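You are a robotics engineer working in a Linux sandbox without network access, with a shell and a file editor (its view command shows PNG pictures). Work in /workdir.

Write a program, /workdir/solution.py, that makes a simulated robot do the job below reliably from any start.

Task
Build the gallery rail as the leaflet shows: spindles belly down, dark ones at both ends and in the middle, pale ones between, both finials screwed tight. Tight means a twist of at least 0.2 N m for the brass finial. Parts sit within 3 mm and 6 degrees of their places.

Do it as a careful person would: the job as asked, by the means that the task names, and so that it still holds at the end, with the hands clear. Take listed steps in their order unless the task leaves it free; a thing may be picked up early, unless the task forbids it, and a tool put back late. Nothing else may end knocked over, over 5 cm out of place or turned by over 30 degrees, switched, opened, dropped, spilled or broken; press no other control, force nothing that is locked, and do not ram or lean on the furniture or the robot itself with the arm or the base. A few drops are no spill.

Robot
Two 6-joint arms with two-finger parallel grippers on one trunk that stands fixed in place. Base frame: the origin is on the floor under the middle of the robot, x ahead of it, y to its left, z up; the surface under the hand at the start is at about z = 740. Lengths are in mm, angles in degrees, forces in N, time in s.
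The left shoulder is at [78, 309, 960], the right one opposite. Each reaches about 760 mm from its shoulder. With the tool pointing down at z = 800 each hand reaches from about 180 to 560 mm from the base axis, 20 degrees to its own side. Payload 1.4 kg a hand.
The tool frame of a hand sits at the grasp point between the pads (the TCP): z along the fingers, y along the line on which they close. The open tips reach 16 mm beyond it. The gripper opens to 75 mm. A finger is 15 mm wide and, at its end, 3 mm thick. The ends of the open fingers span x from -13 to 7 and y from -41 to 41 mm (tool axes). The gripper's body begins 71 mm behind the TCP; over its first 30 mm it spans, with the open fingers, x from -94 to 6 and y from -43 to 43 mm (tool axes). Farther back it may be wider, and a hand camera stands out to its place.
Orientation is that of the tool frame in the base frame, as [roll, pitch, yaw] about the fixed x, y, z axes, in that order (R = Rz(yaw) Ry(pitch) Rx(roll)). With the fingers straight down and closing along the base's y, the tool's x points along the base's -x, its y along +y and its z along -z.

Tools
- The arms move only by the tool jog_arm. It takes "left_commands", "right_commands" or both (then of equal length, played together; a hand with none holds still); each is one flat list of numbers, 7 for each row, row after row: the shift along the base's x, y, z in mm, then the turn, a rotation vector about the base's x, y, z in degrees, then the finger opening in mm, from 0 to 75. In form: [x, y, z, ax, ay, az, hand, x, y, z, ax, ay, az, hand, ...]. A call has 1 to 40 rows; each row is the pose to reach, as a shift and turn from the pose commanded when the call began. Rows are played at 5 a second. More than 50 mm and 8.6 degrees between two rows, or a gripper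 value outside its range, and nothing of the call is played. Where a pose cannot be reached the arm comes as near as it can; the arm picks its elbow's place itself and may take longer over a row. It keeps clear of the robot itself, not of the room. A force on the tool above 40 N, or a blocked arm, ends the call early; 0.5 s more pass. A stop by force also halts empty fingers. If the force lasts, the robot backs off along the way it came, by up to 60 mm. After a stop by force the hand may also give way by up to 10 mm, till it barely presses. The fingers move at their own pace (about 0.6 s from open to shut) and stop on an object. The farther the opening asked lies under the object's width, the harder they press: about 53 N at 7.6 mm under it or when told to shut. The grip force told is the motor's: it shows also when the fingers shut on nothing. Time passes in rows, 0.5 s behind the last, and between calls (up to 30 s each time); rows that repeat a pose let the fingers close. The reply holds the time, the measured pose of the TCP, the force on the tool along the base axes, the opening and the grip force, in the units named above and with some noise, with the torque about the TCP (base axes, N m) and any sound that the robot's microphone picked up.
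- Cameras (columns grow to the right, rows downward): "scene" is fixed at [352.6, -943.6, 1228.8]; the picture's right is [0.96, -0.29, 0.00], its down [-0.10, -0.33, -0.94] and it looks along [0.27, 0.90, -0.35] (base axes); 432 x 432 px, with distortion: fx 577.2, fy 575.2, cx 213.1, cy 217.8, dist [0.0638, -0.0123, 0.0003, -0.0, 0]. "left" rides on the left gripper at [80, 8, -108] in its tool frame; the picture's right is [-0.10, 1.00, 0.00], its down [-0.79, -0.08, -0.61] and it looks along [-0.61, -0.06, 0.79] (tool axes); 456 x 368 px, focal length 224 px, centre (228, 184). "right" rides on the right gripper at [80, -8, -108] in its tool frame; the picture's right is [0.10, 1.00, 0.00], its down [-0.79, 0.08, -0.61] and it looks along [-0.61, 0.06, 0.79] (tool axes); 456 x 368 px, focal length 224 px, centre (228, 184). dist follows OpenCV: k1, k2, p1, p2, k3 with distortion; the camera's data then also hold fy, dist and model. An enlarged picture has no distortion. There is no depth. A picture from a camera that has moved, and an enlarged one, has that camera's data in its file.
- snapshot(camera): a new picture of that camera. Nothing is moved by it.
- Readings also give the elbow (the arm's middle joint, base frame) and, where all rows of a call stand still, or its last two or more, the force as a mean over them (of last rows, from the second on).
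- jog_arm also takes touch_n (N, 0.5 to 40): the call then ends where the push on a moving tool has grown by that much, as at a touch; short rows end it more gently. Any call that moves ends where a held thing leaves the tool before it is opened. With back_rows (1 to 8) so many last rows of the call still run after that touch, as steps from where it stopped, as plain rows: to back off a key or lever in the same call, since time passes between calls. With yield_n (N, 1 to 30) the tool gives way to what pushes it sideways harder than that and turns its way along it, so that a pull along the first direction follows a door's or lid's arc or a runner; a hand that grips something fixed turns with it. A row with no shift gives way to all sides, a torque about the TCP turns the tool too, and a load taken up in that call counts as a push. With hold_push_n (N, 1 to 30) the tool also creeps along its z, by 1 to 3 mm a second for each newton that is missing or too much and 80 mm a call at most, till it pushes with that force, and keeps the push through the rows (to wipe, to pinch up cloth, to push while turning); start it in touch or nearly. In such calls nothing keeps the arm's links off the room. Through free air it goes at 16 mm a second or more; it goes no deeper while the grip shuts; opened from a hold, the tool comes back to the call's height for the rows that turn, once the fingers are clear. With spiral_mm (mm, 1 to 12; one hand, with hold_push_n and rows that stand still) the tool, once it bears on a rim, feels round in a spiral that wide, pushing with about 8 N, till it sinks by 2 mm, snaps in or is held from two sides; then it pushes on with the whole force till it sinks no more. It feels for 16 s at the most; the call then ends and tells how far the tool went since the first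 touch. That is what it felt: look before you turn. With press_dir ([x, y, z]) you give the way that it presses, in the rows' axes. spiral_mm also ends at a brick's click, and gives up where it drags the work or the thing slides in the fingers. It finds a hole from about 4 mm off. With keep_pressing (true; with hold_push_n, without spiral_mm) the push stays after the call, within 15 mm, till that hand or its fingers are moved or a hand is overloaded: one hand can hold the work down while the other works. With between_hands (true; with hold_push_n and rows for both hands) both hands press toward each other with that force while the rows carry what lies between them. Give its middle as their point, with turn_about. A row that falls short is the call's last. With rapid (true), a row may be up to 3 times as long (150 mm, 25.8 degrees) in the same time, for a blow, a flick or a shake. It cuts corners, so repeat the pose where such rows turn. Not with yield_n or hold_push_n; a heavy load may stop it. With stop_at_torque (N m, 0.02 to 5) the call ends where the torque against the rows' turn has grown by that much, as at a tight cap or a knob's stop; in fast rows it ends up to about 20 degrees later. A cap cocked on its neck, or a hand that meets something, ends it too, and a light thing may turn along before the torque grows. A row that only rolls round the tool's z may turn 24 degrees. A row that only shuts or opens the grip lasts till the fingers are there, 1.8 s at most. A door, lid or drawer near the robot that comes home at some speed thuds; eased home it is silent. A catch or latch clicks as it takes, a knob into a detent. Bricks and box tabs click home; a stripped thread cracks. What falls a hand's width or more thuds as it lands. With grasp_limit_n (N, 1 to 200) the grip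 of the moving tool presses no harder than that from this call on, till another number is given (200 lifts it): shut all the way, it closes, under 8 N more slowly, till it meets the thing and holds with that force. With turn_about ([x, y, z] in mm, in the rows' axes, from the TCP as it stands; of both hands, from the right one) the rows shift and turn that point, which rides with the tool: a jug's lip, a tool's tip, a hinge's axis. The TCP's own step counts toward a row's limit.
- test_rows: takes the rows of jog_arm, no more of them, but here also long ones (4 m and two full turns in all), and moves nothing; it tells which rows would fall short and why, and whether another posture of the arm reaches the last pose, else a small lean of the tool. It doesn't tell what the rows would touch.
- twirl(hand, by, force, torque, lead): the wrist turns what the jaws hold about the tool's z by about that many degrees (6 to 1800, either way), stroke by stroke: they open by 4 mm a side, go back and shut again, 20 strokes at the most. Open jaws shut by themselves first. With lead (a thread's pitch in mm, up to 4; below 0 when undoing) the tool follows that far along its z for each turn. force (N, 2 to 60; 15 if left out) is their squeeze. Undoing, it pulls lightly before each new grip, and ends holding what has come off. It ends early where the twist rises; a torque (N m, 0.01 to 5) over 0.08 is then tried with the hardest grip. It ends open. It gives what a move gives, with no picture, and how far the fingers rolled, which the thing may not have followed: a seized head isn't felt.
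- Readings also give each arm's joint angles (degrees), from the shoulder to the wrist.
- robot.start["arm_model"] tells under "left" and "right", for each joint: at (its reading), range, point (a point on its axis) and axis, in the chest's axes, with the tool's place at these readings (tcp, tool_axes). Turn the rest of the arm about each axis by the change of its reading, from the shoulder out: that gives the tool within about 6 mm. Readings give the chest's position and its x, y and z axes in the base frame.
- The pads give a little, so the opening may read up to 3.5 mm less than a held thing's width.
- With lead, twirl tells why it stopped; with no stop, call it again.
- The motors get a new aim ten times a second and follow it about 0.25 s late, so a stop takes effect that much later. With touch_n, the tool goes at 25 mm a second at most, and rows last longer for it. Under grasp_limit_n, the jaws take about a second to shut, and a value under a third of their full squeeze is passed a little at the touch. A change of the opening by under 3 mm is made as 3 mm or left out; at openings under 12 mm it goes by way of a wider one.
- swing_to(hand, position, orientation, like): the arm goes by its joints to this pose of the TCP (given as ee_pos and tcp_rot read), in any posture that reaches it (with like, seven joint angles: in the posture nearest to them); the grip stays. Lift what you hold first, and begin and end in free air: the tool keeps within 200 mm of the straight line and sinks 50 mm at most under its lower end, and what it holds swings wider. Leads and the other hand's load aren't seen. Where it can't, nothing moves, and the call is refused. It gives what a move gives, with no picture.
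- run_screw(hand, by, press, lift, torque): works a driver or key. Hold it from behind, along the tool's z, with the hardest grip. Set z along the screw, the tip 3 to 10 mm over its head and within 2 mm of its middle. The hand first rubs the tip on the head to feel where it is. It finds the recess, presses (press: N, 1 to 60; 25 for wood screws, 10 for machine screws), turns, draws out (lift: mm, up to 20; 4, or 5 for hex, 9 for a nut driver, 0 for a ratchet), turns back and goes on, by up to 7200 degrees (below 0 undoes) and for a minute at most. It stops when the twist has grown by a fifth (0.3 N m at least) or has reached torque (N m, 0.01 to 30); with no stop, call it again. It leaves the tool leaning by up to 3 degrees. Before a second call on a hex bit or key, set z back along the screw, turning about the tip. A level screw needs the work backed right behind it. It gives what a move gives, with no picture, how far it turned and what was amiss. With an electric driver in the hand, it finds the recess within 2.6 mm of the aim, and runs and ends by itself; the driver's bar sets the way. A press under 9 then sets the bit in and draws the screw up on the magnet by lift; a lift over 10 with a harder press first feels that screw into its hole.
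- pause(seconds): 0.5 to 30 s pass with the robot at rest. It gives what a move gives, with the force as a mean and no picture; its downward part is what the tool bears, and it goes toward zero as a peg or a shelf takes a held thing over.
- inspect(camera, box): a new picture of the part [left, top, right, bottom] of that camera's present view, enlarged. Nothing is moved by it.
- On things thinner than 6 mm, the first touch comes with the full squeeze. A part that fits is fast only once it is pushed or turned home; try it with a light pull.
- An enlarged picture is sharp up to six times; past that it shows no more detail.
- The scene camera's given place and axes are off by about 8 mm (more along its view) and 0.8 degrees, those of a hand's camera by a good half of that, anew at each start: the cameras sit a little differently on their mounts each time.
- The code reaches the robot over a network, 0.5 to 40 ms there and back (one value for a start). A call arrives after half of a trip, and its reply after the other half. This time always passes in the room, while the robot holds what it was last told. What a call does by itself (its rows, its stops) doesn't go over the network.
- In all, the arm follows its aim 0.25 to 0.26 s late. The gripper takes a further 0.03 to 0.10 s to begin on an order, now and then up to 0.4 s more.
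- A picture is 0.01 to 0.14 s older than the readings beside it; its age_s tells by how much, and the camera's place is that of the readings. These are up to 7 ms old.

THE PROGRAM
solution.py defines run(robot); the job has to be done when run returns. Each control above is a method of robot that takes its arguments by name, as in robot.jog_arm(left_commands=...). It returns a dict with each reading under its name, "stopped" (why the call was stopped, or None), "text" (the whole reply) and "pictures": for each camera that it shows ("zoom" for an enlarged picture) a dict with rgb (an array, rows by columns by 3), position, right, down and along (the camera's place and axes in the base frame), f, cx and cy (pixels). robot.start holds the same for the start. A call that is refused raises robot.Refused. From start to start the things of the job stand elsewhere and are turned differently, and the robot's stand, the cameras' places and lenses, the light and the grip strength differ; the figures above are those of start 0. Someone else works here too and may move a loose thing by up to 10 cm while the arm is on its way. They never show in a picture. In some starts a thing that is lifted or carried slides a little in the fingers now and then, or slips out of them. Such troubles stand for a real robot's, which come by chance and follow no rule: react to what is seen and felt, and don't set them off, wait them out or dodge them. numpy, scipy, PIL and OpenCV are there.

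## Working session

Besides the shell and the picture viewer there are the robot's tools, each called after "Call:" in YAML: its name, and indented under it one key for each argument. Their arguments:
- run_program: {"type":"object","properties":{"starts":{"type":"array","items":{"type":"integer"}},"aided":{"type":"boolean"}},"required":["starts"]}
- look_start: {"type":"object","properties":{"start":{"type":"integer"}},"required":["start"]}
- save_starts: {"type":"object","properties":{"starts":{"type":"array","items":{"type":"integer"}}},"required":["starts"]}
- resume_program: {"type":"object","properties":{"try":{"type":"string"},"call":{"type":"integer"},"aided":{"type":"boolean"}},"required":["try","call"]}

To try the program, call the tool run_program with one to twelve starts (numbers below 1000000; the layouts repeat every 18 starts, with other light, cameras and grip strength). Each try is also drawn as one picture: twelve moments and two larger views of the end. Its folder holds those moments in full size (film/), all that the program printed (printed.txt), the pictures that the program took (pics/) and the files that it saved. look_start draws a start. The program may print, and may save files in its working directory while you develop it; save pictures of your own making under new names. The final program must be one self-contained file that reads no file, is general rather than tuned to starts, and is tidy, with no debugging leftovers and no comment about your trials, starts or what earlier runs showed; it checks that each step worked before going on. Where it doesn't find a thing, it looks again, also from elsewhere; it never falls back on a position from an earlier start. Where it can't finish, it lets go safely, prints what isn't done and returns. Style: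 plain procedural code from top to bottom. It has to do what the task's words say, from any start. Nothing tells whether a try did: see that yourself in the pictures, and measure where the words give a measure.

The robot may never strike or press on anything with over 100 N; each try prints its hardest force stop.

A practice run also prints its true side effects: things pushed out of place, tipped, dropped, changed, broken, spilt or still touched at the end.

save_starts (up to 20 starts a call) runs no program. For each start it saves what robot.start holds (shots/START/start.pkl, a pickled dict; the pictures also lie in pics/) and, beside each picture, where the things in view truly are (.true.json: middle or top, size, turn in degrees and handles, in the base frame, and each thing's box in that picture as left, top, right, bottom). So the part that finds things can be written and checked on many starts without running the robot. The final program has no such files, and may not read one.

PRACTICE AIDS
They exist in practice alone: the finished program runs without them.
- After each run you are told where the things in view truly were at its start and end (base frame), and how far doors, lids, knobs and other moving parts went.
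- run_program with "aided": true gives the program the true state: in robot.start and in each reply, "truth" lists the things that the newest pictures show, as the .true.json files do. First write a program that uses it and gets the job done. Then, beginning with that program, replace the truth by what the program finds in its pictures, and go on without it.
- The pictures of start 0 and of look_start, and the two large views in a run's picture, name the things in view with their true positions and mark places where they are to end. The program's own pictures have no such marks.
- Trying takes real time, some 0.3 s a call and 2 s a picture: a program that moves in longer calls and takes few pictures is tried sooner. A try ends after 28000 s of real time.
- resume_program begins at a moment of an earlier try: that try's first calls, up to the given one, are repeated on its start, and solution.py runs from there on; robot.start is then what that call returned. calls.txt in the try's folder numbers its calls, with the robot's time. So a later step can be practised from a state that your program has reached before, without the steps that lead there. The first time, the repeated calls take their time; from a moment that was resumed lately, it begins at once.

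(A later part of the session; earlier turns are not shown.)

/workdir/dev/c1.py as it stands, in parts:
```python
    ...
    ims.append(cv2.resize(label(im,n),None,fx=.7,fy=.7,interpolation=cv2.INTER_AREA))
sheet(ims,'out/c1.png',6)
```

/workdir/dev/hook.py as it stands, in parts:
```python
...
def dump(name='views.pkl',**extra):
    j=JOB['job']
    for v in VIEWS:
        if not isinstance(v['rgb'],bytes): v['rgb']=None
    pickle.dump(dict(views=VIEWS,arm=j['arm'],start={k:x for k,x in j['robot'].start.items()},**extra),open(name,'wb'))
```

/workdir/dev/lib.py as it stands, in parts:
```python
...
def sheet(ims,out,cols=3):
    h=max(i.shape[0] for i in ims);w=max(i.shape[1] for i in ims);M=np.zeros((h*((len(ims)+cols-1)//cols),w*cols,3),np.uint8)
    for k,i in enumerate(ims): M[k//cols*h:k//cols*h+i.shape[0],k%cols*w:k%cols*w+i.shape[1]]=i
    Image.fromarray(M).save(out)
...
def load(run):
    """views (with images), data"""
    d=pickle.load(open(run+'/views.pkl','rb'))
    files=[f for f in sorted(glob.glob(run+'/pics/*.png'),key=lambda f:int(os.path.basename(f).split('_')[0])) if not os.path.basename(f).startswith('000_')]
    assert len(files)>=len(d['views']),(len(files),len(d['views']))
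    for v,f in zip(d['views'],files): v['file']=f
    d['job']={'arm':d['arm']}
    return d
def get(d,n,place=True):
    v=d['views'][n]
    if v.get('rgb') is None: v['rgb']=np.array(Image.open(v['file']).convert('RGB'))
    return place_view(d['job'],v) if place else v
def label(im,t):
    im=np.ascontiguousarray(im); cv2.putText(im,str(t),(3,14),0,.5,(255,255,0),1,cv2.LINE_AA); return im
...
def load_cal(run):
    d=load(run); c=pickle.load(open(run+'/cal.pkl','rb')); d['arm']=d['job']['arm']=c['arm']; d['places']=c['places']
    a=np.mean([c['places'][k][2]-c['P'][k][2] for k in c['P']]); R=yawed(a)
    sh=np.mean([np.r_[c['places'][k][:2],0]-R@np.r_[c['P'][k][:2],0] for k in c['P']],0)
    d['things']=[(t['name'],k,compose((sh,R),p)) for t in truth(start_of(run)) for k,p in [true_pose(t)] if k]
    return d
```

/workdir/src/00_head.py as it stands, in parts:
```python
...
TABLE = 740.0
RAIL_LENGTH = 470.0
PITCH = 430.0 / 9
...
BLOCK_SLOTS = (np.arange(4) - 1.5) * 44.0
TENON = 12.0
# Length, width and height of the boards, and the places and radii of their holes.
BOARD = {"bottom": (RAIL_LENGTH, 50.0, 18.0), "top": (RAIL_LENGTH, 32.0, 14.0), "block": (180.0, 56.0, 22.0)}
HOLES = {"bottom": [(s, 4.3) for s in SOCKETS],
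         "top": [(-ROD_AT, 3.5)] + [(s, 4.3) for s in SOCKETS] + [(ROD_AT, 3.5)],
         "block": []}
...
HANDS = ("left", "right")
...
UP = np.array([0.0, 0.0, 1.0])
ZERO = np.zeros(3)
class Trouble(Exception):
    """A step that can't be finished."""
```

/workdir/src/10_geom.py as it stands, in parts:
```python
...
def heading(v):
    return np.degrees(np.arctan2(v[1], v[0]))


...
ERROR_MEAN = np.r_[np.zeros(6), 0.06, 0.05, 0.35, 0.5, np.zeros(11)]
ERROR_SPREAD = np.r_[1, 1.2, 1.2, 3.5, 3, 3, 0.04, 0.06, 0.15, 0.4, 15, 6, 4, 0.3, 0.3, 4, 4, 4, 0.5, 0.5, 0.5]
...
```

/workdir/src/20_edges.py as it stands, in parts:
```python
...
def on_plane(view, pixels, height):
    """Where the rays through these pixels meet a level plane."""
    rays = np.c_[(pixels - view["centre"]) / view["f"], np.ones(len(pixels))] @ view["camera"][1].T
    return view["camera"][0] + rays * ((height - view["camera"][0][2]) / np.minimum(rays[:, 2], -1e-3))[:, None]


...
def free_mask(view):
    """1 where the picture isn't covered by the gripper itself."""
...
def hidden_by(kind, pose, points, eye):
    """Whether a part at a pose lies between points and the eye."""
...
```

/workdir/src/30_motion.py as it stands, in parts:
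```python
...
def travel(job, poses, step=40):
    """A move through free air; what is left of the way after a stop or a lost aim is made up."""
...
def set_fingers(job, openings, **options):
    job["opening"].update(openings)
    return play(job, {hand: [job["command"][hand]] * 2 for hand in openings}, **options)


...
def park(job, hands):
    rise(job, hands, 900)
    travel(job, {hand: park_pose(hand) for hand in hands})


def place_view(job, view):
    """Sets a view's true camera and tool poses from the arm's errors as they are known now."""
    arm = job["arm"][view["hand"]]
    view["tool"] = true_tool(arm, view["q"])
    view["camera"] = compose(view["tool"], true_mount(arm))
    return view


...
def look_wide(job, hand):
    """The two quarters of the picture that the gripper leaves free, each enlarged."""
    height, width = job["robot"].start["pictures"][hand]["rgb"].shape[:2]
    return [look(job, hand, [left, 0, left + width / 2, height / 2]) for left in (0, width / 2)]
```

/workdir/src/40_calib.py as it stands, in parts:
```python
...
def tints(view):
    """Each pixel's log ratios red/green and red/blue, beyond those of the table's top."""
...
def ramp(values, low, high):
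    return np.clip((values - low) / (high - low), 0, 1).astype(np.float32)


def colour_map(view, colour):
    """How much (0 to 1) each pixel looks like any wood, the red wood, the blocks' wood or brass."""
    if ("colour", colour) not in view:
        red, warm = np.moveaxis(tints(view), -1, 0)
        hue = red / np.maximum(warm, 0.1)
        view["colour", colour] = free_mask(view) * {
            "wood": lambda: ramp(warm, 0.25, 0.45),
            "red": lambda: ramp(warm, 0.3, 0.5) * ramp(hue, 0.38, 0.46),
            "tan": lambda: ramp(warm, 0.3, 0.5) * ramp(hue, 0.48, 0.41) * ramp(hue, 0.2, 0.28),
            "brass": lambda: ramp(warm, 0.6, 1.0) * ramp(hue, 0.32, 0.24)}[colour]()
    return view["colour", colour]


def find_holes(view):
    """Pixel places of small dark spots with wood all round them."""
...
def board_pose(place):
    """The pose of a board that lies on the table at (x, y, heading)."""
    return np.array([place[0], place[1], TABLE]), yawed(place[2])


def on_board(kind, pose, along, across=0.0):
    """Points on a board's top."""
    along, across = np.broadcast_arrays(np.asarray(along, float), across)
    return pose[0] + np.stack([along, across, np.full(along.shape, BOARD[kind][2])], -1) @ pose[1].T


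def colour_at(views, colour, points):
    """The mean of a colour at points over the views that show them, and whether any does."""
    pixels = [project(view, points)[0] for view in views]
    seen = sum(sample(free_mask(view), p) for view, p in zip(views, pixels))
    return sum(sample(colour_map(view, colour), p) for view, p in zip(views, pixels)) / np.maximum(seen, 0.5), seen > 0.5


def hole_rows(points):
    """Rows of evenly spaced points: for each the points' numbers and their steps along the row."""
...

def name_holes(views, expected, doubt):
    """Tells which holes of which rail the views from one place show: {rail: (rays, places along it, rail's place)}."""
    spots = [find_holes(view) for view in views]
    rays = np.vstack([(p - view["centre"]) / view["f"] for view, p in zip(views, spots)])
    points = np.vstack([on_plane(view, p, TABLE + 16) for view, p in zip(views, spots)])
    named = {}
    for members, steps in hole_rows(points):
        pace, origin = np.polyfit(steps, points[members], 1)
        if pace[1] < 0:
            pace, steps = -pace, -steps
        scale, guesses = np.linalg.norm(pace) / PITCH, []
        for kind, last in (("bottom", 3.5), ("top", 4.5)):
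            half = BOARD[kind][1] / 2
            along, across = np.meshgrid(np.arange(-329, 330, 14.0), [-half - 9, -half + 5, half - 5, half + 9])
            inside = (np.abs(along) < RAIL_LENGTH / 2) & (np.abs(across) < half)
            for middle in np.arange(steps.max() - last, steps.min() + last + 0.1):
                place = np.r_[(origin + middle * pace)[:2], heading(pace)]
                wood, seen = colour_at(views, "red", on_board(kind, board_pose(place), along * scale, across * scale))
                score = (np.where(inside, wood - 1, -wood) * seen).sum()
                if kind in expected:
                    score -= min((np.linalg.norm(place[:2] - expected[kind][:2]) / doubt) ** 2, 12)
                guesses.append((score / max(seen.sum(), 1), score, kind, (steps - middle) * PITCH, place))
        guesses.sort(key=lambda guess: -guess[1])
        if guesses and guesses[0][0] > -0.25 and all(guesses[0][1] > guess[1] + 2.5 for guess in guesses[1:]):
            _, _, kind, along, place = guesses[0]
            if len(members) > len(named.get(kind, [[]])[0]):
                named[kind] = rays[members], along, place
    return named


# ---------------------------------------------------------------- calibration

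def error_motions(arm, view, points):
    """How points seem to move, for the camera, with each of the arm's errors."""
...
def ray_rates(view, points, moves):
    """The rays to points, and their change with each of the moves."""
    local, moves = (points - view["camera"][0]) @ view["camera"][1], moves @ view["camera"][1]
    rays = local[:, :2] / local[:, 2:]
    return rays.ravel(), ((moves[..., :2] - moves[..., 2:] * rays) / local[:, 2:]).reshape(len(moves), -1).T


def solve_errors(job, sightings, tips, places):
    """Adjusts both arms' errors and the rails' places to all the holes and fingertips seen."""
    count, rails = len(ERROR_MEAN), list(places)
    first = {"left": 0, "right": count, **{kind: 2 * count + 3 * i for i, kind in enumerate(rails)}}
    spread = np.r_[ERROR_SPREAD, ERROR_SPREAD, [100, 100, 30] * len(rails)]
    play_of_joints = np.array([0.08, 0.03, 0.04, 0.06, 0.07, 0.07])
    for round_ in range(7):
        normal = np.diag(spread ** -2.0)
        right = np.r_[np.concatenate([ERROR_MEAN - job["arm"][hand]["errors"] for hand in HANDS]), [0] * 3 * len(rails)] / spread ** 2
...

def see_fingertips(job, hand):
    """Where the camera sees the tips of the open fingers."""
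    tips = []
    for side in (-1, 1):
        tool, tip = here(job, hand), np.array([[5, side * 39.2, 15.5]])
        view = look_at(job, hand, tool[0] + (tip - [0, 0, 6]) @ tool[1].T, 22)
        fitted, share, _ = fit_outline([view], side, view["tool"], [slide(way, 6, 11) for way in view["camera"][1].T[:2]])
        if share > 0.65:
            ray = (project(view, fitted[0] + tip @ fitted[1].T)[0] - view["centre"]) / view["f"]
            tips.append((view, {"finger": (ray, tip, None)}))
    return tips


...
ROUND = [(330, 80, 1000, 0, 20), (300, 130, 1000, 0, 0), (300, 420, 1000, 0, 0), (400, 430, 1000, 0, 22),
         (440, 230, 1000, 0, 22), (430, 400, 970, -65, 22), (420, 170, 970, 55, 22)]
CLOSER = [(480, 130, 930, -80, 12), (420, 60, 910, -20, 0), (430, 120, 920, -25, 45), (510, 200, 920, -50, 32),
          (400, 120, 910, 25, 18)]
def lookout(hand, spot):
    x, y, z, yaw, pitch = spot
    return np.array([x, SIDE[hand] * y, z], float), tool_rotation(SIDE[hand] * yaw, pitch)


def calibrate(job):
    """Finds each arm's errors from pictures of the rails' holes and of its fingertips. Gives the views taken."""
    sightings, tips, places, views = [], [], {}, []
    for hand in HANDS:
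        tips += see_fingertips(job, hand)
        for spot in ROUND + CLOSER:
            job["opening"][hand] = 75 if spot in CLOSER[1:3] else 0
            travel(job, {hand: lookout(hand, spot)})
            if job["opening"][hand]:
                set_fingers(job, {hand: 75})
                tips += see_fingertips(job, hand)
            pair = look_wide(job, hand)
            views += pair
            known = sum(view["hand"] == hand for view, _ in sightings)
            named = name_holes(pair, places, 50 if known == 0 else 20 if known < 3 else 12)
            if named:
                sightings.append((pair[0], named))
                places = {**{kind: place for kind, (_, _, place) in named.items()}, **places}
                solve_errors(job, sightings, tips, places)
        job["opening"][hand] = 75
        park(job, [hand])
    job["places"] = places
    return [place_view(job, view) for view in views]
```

```bash
cd /workdir && python3 - <<'EOF'
s=open('src/40_calib.py').read()
old=s[s.index('        red, warm = np.moveaxis(tints(view), -1, 0)'):s.index('    return view["colour", colour]')]
new='''        red, warm = np.moveaxis(tints(view), -1, 0)
        ruddy = red - 0.33 * warm
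        view["colour", colour] = free_mask(view) * {
            "wood": lambda: ramp(warm, 0.22, 0.4),
            "red": lambda: ramp(warm, 0.3, 0.5) * ramp(ruddy, 0.085, 0.12),
            "tan": lambda: ramp(warm, 0.25, 0.42) * ramp(ruddy, 0.125, 0.095) * ramp(ruddy, -0.04, 0),
            "brass": lambda: ramp(warm, 0.6, 1.0) * ramp(ruddy, -0.03, -0.08)}[colour]()
'''
s=s.replace(old,new)
old=s[s.index('def name_holes'):s.index('# ---------------------------------------------------------------- calibration')]
new='''def hole_rays(views):
    """The rays to the holes that the views from one place show."""
    for view in views:
        if "holes" not in view:
            view["holes"] = find_holes(view)
    return np.vstack([(view["holes"] - view["centre"]) / view["f"] for view in views])


def ray_points(view, rays, height):
    return on_plane(view, rays * view["f"] + view["centre"], height)


def name_holes(views):
    """Tells by the rails' ends and widths which holes the views from one place show: {rail: (rays, places along it)}."""
    rays, named = hole_rays(views), {}
    points = ray_points(views[0], rays, TABLE + 16)
    for members, steps in hole_rows(points):
        pace, origin = np.polyfit(steps, points[members], 1)
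        if pace[1] < 0:
            pace, steps = -pace, -steps
        scale, guesses = np.linalg.norm(pace) / PITCH, []
        for kind, middle in itertools.product(RAILS, np.arange(steps.max() - 4.5, steps.min() + 4.6)):
            half = BOARD[kind][1] / 2
            along, across = np.meshgrid(np.arange(-273, 274, 14.0), [-half - 7, -half + 4, half - 4, half + 7])
            inside = (np.abs(along) < RAIL_LENGTH / 2) & (np.abs(across) < half)
            pose = board_pose(np.r_[(origin + middle * pace)[:2], heading(pace)])
            wood, seen = colour_at(views, "red", on_board(kind, pose, along * scale, across * scale))
            guesses.append(((np.where(inside, wood - 1, -0.5 * wood) * seen).sum(), seen.sum(), kind, (steps - middle) * PITCH))
        guesses.sort(key=lambda guess: -guess[0])
        if len(guesses) > 1 and guesses[0][0] > max(-0.2 * guesses[0][1], guesses[1][0] + 2.5):
            _, _, kind, along = guesses[0]
            real = np.abs(along) < max(place for place, _ in HOLES[kind]) + 1
            if real.sum() > len(named.get(kind, [[]])[0]):
                named[kind] = rays[members][real], along[real]
    return named


def match_holes(views, poses, gate):
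    """Like name_holes, but by nearness to where the rails' holes are expected."""
    rays, named = hole_rays(views), {}
    for kind, pose in poses.items():
        along = np.array([place for place, _ in HOLES[kind]])
        holes = on_board(kind, pose, along)
        apart = np.linalg.norm(ray_points(views[0], rays, holes[0, 2])[:, None] - holes, axis=2)
        near = apart.min(1) < gate
        if near.sum() >= 2:
            named[kind] = rays[near], along[apart.argmin(1)[near]]
    return named


'''
s=s.replace(old,new)
open('src/40_calib.py','w').write(s)
s=open('src/00_head.py').read()
s=s.replace('TENON = 12.0\n','TENON = 12.0\nRAILS = ("bottom", "top")\n')
open('src/00_head.py','w').write(s)
EOF
cat > dev/c5.py <<'EOF'
exec(open('dev/lib.py').read())
for run in sorted(glob.glob('runs/011_*')):
    d=load_cal(run); cal=d['arm']; raw={h:dict(cal[h],errors=ERROR_MEAN.copy()) for h in HANDS}
    out=''
    for g in d['groups']:
        d['job']['arm']=cal; V=[get(d,n) for n in g]
        ref=match_holes(V,{k:board_pose(p) for k,p in d['places'].items()},3)
        d['job']['arm']=raw; V=[get(d,n) for n in g]
        for v in V:
            for k in [k for k in v if k=='tints' or isinstance(k,tuple)]: del v[k]
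        nm=name_holes(V)
        for k in RAILS:
            if k not in nm: out+='-' if k in ref and len(ref[k][0])>=4 else '.'
            else:
                ok=k in ref and any(np.allclose(r,r2) and abs(a-a2)<1 for r,a in zip(*nm[k]) for r2,a2 in zip(*ref[k]))
                out+=k[0] if ok else 'X'
        out+=' '
    print(run[-2:],out)
EOF
python3 dev/c5.py
```

```text
18 -t .. .. -t -t .. .t -- .- -t -t .t -- .. .. -t bt .. .. -- .. b- -- .t 
19 bt .t .- .. b. .t .. -- bt -. Xt bt bt .t .t .. -. .t .. -- .- -. bt -t 
20 bt .t .t .. bt .. .. bt .t -- -- -- bt .t .t -t b- .t b. -- -t -t -t bt 
21 bt .t .. .. -- .. .. b- .t -- -- -t bt .X .. -t bt .- -. -- .- -t -t -t 
24 bt .t .- .. bt .- .. -- .t b- -t -t bt .t .t b. b. .t .. -- .- -t -t -t 
26 bt .t .t -. -. .t .. -- .t -- Xt bt bt .t .t .. b. .t .. -- .t bt -t -t 
27 bt .t .t -. -- .t .. .- .t bt b- -t -t .t .. -. bt .. -. -- .t -- -- -t 
28 bt .t .t -t b. bt -. -- -t b. -t -t -- .X .. .. -. .. .. .t .t -- -- .t 
29 bt .t .t -. -. .t .. -- .t -. -t bt bt .t .t .. b. .t .. -- .t bt -t -t 
30 -t .t .t b. b. .t b. -- .t -. -t -t bt .t .t .. -. .. .. -- .t -- bt bt 
```

```bash
cd /workdir && cat > dev/c6.py <<'EOF'
exec(open('dev/lib.py').read())
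src=open('src/40_calib.py').read().replace("        if len(guesses) > 1 and","        print('   ',len(members),round(scale,2),[(round(g[0],1),int(g[1]),g[2],int(g[3].min())) for g in guesses[:3]])\n        if len(guesses) > 1 and")
exec(src)
ims=[]
for run,gs in (('runs/011_start18',[0,3,4,7,12,19]),('runs/011_start19',[10]),('runs/011_start21',[13]),('runs/011_start28',[12,13,21,22])):
    d=load_cal(run); cal=d['arm']; raw={h:dict(cal[h],errors=ERROR_MEAN.copy()) for h in HANDS}
    for gi in gs:
        g=d['groups'][gi]
        d['job']['arm']=cal; V=[get(d,n) for n in g]
        ref=match_holes(V,{k:board_pose(p) for k,p in d['places'].items()},3)
        print(run,gi,{k:(len(x[1]),int(x[1].min())) for k,x in ref.items()})
        d['job']['arm']=raw; V=[get(d,n) for n in g]
        nm=name_holes(V)
        im=np.hstack([v['rgb'] for v in V]); m=np.hstack([colour_map(v,'red') for v in V])
        im=(im*(0.45+0.55*m[...,None])).astype(np.uint8)
        ims.append(cv2.resize(label(im,run[-2:]+' %d'%gi),None,fx=.6,fy=.6,interpolation=cv2.INTER_AREA))
sheet(ims,'out/c1.png',3)
EOF
python3 dev/c6.py
```

```text
runs/011_start18 0 {'bottom': (7, -167), 'top': (9, -215)}
    9 0.98 [(np.float32(-16.8), 158, 'top', -215), (np.float32(-35.4), 158, 'bottom', -215)]
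    7 0.99 [(np.float32(-28.1), 128, 'bottom', -167), (np.float32(-30.0), 142, 'top', -167), (np.float32(-33.8), 120, 'bottom', -119)]
runs/011_start18 3 {'bottom': (6, -71), 'top': (5, 23)}
    5 0.94 [(np.float32(-9.5), 86, 'top', 23), (np.float32(-17.9), 99, 'top', -23), (np.float32(-21.0), 85, 'bottom', 23)]
    6 0.95 [(np.float32(-24.6), 110, 'top', -71), (np.float32(-26.6), 96, 'bottom', -23), (np.float32(-27.4), 98, 'top', -23)]
runs/011_start18 4 {'bottom': (8, -167), 'top': (8, -119)}
    8 0.96 [(np.float32(-14.9), 129, 'top', -119), (np.float32(-23.0), 138, 'top', -167), (np.float32(-29.2), 155, 'top', -215)]
    8 0.97 [(np.float32(-27.1), 152, 'bottom', -167), (np.float32(-29.1), 135, 'bottom', -119), (np.float32(-34.0), 157, 'bottom', -215)]
runs/011_start18 7 {'bottom': (5, -23), 'top': (6, -71)}
    6 0.94 [(np.float32(-5.6), 79, 'top', -23), (np.float32(-5.8), 77, 'top', -215), (np.float32(-6.1), 78, 'top', -119)]
    5 0.96 [(np.float32(-9.7), 75, 'bottom', -71), (np.float32(-9.8), 75, 'bottom', -23), (np.float32(-10.0), 74, 'bottom', -119)]
runs/011_start18 12 {'bottom': (4, -167), 'top': (10, -215)}
    11 1.03 []
    4 1.04 [(np.float32(-20.9), 83, 'bottom', -215), (np.float32(-21.1), 98, 'bottom', -167), (np.float32(-22.6), 103, 'top', -167)]
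runs/011_start18 19 {'bottom': (5, -167), 'top': (5, -167)}
    5 1.06 [(np.float32(-8.5), 68, 'bottom', 23), (np.float32(-8.5), 68, 'bottom', -71), (np.float32(-8.5), 68, 'bottom', -119)]
    5 1.02 [(np.float32(-0.0), 72, 'top', -119), (np.float32(-0.0), 68, 'top', -215), (np.float32(-0.1), 72, 'top', -71)]
runs/011_start19 10 {'bottom': (7, -167), 'top': (7, -215)}
    7 0.97 [(np.float32(-2.5), 108, 'top', -215), (np.float32(-8.4), 122, 'top', -167), (np.float32(-15.7), 135, 'top', -119)]
    7 0.95 [(np.float32(-12.4), 116, 'bottom', -215), (np.float32(-16.0), 129, 'bottom', -167), (np.float32(-22.4), 137, 'bottom', -119)]
runs/011_start21 13 {}
    5 1.0 [(np.float32(-8.4), 98, 'top', -215), (np.float32(-12.0), 98, 'bottom', -215), (np.float32(-17.7), 112, 'top', -167)]
runs/011_start28 12 {'bottom': (6, -167), 'top': (8, -167)}
    8 1.13 [(np.float32(-2.0), 118, 'top', -215), (np.float32(-2.8), 134, 'top', -167), (np.float32(-9.9), 146, 'top', -119)]
    6 1.16 [(np.float32(-21.2), 111, 'bottom', -167), (np.float32(-21.8), 101, 'bottom', -215), (np.float32(-27.4), 103, 'top', -215)]
runs/011_start28 13 {}
    6 1.05 [(np.float32(0.0), 104, 'top', -215), (np.float32(-8.2), 121, 'top', -167), (np.float32(-11.8), 133, 'top', -119)]
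runs/011_start28 21 {'bottom': (6, -167), 'top': (5, -119)}
    5 1.3 [(np.float32(0.0), 82, 'top', -119), (np.float32(0.0), 83, 'top', -167), (np.float32(0.0), 83, 'top', -215)]
runs/011_start28 22 {'bottom': (5, -167), 'top': (8, -215)}
    8 1.13 [(np.float32(0.0), 114, 'top', -215), (np.float32(-1.0), 115, 'top', -167), (np.float32(-1.5), 113, 'top', -119)]
    5 1.21 [(np.float32(-4.3), 78, 'bottom', -215), (np.float32(-6.1), 92, 'bottom', -167), (np.float32(-9.8), 104, 'bottom', -119)]
```

View /workdir/out/c1.png

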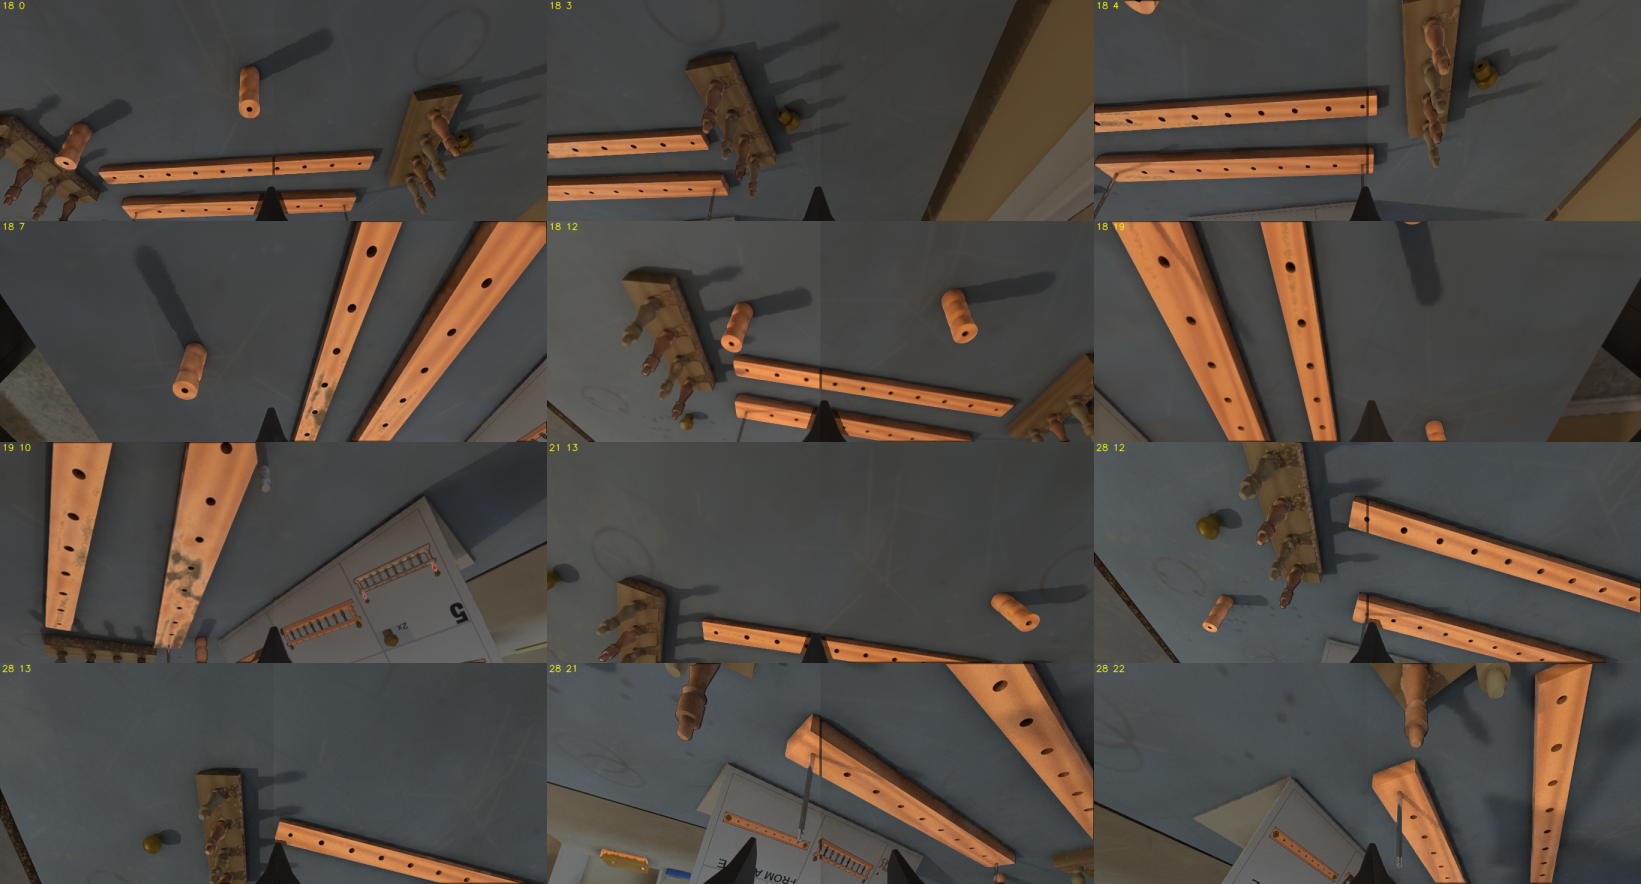

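```bash
cd /workdir && python3 - <<'EOF'
s=open('src/40_calib.py').read()
old=s[s.index('def name_holes'):s.index('def match_holes')]
new='''def rail_misfit(views, kind, pose, scale):
    """How many points on a rail lack its colour, or beside it have it, and how many points were seen."""
    half, centre = BOARD[kind][1] / 2, on_board(kind, pose, 0)
    along, across = (a.ravel() for a in np.meshgrid(np.arange(-273, 274, 14.0), [-half - 6, -half + 4, half - 4, half + 6]))
    inside = (np.abs(along) < RAIL_LENGTH / 2) & (np.abs(across) < half)
    points, eye = on_board(kind, pose, along, across), centre + (views[0]["camera"][0] - centre) / scale
    flank = hidden_by(kind, pose, eye + (points - eye) * (eye[2] - TABLE) / (eye[2] - centre[2]), eye) & ~inside
    wood, seen = colour_at(views, "red", centre + (points - centre) * scale)
    return (np.abs(wood - inside) * (seen & ~flank)).sum(), seen.sum()


def name_holes(views):
    """Tells by the rails' ends and widths which holes the views from one place show: {rail: (rays, places along it)}."""
    rays, named = hole_rays(views), {}
    points = ray_points(views[0], rays, TABLE + 16)
    for members, steps in hole_rows(points):
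        pace, origin = np.polyfit(steps, points[members], 1)
        if pace[1] < 0:
            pace, steps = -pace, -steps
        guesses = []
        for kind, middle in itertools.product(RAILS, np.arange(steps.max() - 5.5, steps.min() + 5.6)):
            pose = board_pose(np.r_[(origin + middle * pace)[:2], heading(pace)])
            misfit, seen = rail_misfit(views, kind, pose, np.linalg.norm(pace) / PITCH)
            guesses.append((misfit + 4 * (np.abs(steps - middle) > 5).sum(), seen, kind, (steps - middle) * PITCH))
        guesses.sort(key=lambda guess: guess[0])
        if len(guesses) > 1 and guesses[0][0] < min(0.15 * guesses[0][1], guesses[1][0] - 3):
            _, _, kind, along = guesses[0]
            real = np.abs(along) < HOLES[kind][-1][0] + 1
            if real.sum() > len(named.get(kind, [[]])[0]):
                named[kind] = rays[members][real], along[real]
    return named


'''
s=s.replace(old,new)
open('src/40_calib.py','w').write(s)
EOF
python3 dev/c5.py
```

```text
18 bt .. .. -t bt .. .t -- .t -t bt .t b- .. .. -t bt .. .. -- .. bt bt .t 
19 bt .t .- .. b. .- .. -- -t -. -t bt bt .t .t .. b. .t .. -- .- -. bt bt 
20 bt .t .t .. bt .. .. b- .t b- b- bt bt .t .t bt b- .t b. -- -t bt bt bt 
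21 bt .t .. .. b- .. .. b- .t -- -t bt bt .X .. bt bt .t b. -- .- -t bt -t 
24 bt .t .- .. bt .- .. -- .t b- -t bt bt .t .t -. b. .t .. -- .- bt bt -t 
26 bt .t .t -. b. .t .. -- .t b- -t bt bt .t .t .. b. .t .. -- .t bt bt bt 
27 bt .t .t b. b- .- .. .- .t bt b- -t bt .t .. -. bt .. b. -- .t -- bt -t 
28 bt .t .t bt b. bt -. -- -t b. bt -t b- .X .. .. b. .. .. .t .t -- -- .t 
29 bt .t .t -. b. .t .. -- .t b. -t bt bt .t .t .. b. .t .. -- .- bt bt bt 
30 Xt .t .t b. b. .t b. -- .t b. -t -t bt .t .t .. b. .. .. -- .t b- bt bt 
```

```bash
cd /workdir && python3 - <<'EOF'
s=open('src/40_calib.py').read()
old=s[s.index('def solve_errors'):s.index('def see_fingertips')]
new='''def solve_errors(job, sightings, places):
    """Adjusts both arms' errors and the rails' places to the holes and fingertips seen. Gives each rail sighting's miss."""
    count = len(ERROR_MEAN)
    first = {"left": 0, "right": count, **{kind: 2 * count + 3 * i for i, kind in enumerate(places)}}
    spread = np.r_[ERROR_SPREAD, ERROR_SPREAD, [100, 100, 30] * len(places)]
    play_of_joints = np.array([0.08, 0.03, 0.04, 0.06, 0.07, 0.07])
    for softness in (0.1, 0.1, 0.3, 0.5, 0.5, 0.5):
        normal, misses = np.diag(spread ** -2.0), []
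        right = np.concatenate([ERROR_MEAN - job["arm"][hand]["errors"] for hand in HANDS] + [ZERO] * len(places)) / spread ** 2
        for number, (view, named) in enumerate(sightings):
            arm, own = job["arm"][view["hand"]], slice(first[view["hand"]], first[view["hand"]] + count)
            place_view(job, view)
            offsets, rates = [], []
            for kind, (rays, where) in named.items():
                points = (on_board(kind, board_pose(places[kind]), where) if kind in RAILS
                          else view["tool"][0] + where @ view["tool"][1].T)
                moves = np.zeros((len(spread), *points.shape))
                moves[own] = error_motions(arm, view, points)
                if kind in RAILS:
                    moves[first[kind]:first[kind] + 2] = np.eye(3)[:2, None]
                    moves[first[kind] + 2] = np.radians(np.cross(UP, points - board_pose(places[kind])[0]))
                else:
                    moves[own][:15] = 0
                predicted, rate = ray_rates(view, points, moves)
                offsets.append(rays.ravel() - predicted)
                rates.append(rate)
                if kind in RAILS:
                    misses.append((np.median(np.linalg.norm(offsets[-1].reshape(-1, 2), axis=1)), number, kind))
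            if named:
                offset, rate = np.concatenate(offsets), np.vstack(rates)
                loose = rate[:, own][:, :6] * play_of_joints
                weight = np.linalg.inv(np.diag(0.0008 ** 2 + (offset * softness) ** 2) + loose @ loose.T)
                normal += rate.T @ weight @ rate
                right += rate.T @ weight @ offset
        step = np.linalg.solve(normal, right)
        for hand in HANDS:
            job["arm"][hand]["errors"] += step[first[hand]:first[hand] + count]
        for kind in places:
            places[kind] = places[kind] + step[first[kind]:first[kind] + 3]
    return misses


def rail_place(view, kind, rays, along):
    pace, middle = np.polyfit(along, ray_points(view, rays, TABLE + BOARD[kind][2]), 1)
    return np.r_[middle[:2], heading(pace)]


def fit_arms(job, stations, tips):
    """Calibrates both arms on the views from all stations. Gives the rails' poses, or None if it didn't work out."""
    for _ in range(2):
        sightings = [(views[0], name_holes([place_view(job, view) for view in views])) for views in stations]
        while True:
            found = {kind: [rail_place(view, kind, *named[kind]) for view, named in sightings if kind in named] for kind in RAILS}
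            places = {kind: np.median(found[kind], axis=0) for kind in RAILS if found[kind]}
            miss, number, kind = max(solve_errors(job, sightings + tips, places), default=(0, 0, None))
            if miss < 0.012:
                break
            del sightings[number][1][kind]
    for gate in (8, 3):
        poses = {kind: board_pose(place) for kind, place in places.items()}
        sightings = [(views[0], match_holes([place_view(job, view) for view in views], poses, gate)) for views in stations]
        solve_errors(job, sightings + tips, places)
    seen = [sum(view["hand"] == hand and bool(named) for view, named in sightings) for hand in HANDS]
    return {kind: board_pose(place) for kind, place in places.items()} if len(places) == 2 and min(seen) >= 6 else None


'''
s=s.replace(old,new).replace('(ray, tip, None)','(ray, tip)')
old=s[s.index('def calibrate'):]
new='''def calibrate(job):
    """Finds each arm's errors from pictures of the rails' holes and of its fingertips. Gives the views taken."""
    for lean in (0, 8, -8):
        stations, tips = [], []
        for hand in HANDS:
            tips += see_fingertips(job, hand)
            for spot in ROUND + CLOSER:
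                job["opening"][hand] = 75 if spot in CLOSER[1:3] else 0
                travel(job, {hand: lookout(hand, np.add(spot, [0, 0, 0, lean, 0]))})
                if job["opening"][hand]:
                    set_fingers(job, {hand: 75})
                    tips += see_fingertips(job, hand)
                stations.append(look_wide(job, hand))
            job["opening"][hand] = 75
            park(job, [hand])
        job["rails"] = fit_arms(job, stations, tips)
        if job["rails"]:
            return [place_view(job, view) for views in stations for view in views]
        for hand in HANDS:
            job["arm"][hand]["errors"] = ERROR_MEAN.copy()
    raise Trouble("the two rails weren't found")


'''
s=s.replace(old,new)
open('src/40_calib.py','w').write(s)
EOF
cat > dev/c7.py <<'EOF'
exec(open('dev/lib.py').read())
_se=solve_errors
def solve_errors(*a):
    global M; M=_se(*a); N[0]+=1; return M
for run in sorted(glob.glob('runs/011_*')):
    d=load(run); job=d['job']; c=pickle.load(open(run+'/cal.pkl','rb')); N=[0]
    t=time.time()
    G=[[get(d,n) for n in g] for g in d['groups']]
    r=fit_arms(job,G,[(get(d,n),{'finger':x['finger'][:2]}) for n,x in d['tips']])
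    pl={k:np.r_[p[0][:2],heading(p[1][:,0])] for k,p in r.items()}
    print(run[-2:],N,round(time.time()-t,1),[pl[k]-c['places'][k] for k in RAILS],len(M),np.percentile([m[0]*224 for m in M],[50,90,100]),max(M)[1:])
    for h in HANDS: print('    ',job['arm'][h]['errors'])
    pickle.dump(dict(arm=job['arm'],places=pl,P=c['P']),open(run+'/cal.pkl','wb'))
EOF
python3 dev/c7.py
```

```text
18 [4] 2.7 [array([-0.04, -0.08, -0.02]), array([-0.05, -0.05, -0.02])] 37 [0.41 0.87 1.08] (7, 'bottom')
     [ 0.02  0.6  -0.17  0.54 -1.22 -1.96  0.03  0.04  0.36  0.63 -4.2   0.24  6.28  0.23 -0.16  1.48  1.88 -4.88 -0.43  0.14 -0.11]
     [-0.18 -0.56  0.36  3.23  0.91  0.8   0.05  0.05  0.37  0.56  4.2  -0.24  2.45 -0.01  0.3  -1.12  3.22  7.17 -0.52 -0.04  0.29]
19 [5] 2.8 [array([0.04, 0.04, 0.01]), array([0.04, 0.02, 0.01])] 38 [0.52 0.88 2.82] (21, 'top')
     [ 0.29 -0.29  0.1  -1.95  0.01 -0.92  0.06  0.05  0.34  0.75 -1.9  -1.37  4.08  0.05  0.12  0.13  1.86  4.11 -0.52 -0.52  0.28]
     [ 0.2   0.18 -0.07 -0.07  1.69  0.54  0.05  0.06  0.36  0.93  1.9   1.37  2.14  0.   -0.32  0.82  3.71 -0.4   0.03 -0.18 -0.7 ]
20 [4] 2.6 [array([ 0.13, -0.11, -0.01]), array([ 0.13, -0.08, -0.01])] 39 [0.46 0.99 1.47] (9, 'top')
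     [ -0.14   0.01  -0.31  -0.7   -0.41   0.62   0.04   0.05   0.35   0.83  -1.27  -0.02   5.11   0.01   0.32   4.09  -1.17 -11.33  -0.28   0.22  -0.39]
     [ -0.2   -0.06   0.05  -0.32  -0.63  -1.98   0.05   0.06   0.42   0.79   1.27   0.02   5.08  -0.04   0.18  -2.27  -0.99 -14.59  -0.19   0.1   -0.01]
21 [4] 2.1 [array([ 0.24, -0.14, -0.01]), array([ 0.24, -0.12, -0.01])] 37 [0.54 0.89 1.3 ] (21, 'top')
     [  0.48   0.02  -0.37  -2.04   1.05  -1.74   0.05   0.06   0.41   0.84 -11.58  -1.7    5.83   0.09   0.2    0.25   2.93  -3.14   0.63   0.42   0.15]
     [-0.08 -0.19 -0.43  4.45  0.89 -1.54  0.04  0.02  0.4   0.73 11.58  1.7   0.29  0.01  0.68  2.34 -0.36 -0.31 -0.04  0.2  -0.26]
24 [4] 2.2 [array([ 0.07,  0.02, -0.  ]), array([0.08, 0.03, 0.  ])] 38 [0.48 0.93 1.23] (3, 'bottom')
     [-0.28 -0.2  -0.46  4.45 -0.22  2.61  0.06  0.06  0.45  0.77  6.73  3.04 -0.74  0.29  0.12  6.85 -1.49  0.33 -0.28  0.03 -0.07]
     [ 0.02 -0.03 -0.69  0.43 -1.35  2.43  0.05  0.06  0.4   0.84 -6.73 -3.04  1.41  0.03  0.21  2.73  2.38 -2.    0.03 -0.45 -0.4 ]
26 [4] 2.1 [array([ 0.07, -0.01, -0.  ]), array([ 0.08, -0.  ,  0.  ])] 41 [0.5  1.17 1.9 ] (21, 'top')
     [ 0.13  0.36  0.28  1.5   2.3   3.67  0.05  0.05  0.43  0.83 -3.38 -0.54  3.85  0.21 -0.49  0.69  1.75 -9.64  0.11 -0.08 -0.73]
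     [-0.03  0.24 -0.09  2.47 -0.49  2.18  0.06  0.05  0.44  0.65  3.38  0.54  2.12  0.06 -0.22 -0.61 -6.48 -2.16 -0.58 -0.25 -0.2 ]
27 [4] 2.1 [array([-0.17,  0.3 ,  0.03]), array([-0.16,  0.21,  0.03])] 40 [0.6  1.06 1.85] (21, 'top')
     [-0.29  0.07 -0.05  4.4   0.36  1.19  0.05  0.05  0.47  0.83 11.07  0.1   0.66  0.37  0.11 -5.82 -1.04  0.45  0.14 -0.    0.09]
     [  0.23  -0.4    0.32  -2.04   0.37   0.59   0.04   0.06   0.34   0.73 -11.07  -0.1    4.31   0.     0.06   0.32  -5.8    4.7    0.06   0.27  -0.53]
28 [4] 2.1 [array([0.26, 0.31, 0.08]), array([0.27, 0.12, 0.08])] 37 [0.59 1.09 1.22] (9, 'top')
     [ 0.33 -0.16 -0.16  3.27  0.66  0.96  0.05  0.07  0.49  0.91 -3.   -1.56  0.44  0.09 -0.04  2.8  -1.4  -3.67  0.02 -0.1   0.65]
     [ 0.18 -0.51  0.1   4.77  1.65 -2.98  0.06  0.07  0.43  0.66  3.    1.56 -0.83 -0.13  0.2  -1.48  4.47 -3.55 -0.26 -0.11  0.17]
29 [4] 2.1 [array([ 0.01, -0.  , -0.02]), array([ 0.03, -0.  ,  0.  ])] 36 [0.5  1.   1.87] (21, 'top')
     [-0.12 -0.02  0.24 -1.91 -0.3   0.26  0.04  0.02  0.3   0.37 -3.03  0.25  5.34  0.12  0.03 -1.07  1.04 -7.57 -0.14  0.11  0.33]
     [-0.26  0.13 -0.82  0.48 -0.62  0.67  0.04  0.07  0.48  0.91  3.03 -0.25  1.87 -0.1   0.19  4.45 -1.62  4.13 -0.38  0.01  0.35]
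30 [6] 2.4 [array([-0.01, -0.  , -0.  ]), array([-0.01,  0.  , -0.  ])] 37 [0.48 0.81 2.08] (21, 'top')
     [-0.11  0.67 -0.62  1.95  0.06  0.55  0.03  0.07  0.44  0.92  1.79  0.42  1.09  0.17 -0.38 -0.96  1.08  2.   -0.21  0.33  0.48]
     [-0.02  0.05  0.21  0.66 -0.06  2.52  0.05  0.06  0.39  0.8  -1.79 -0.42  1.88  0.06 -0.3  -6.59 -1.14  5.31  0.12  0.12 -0.32]
```

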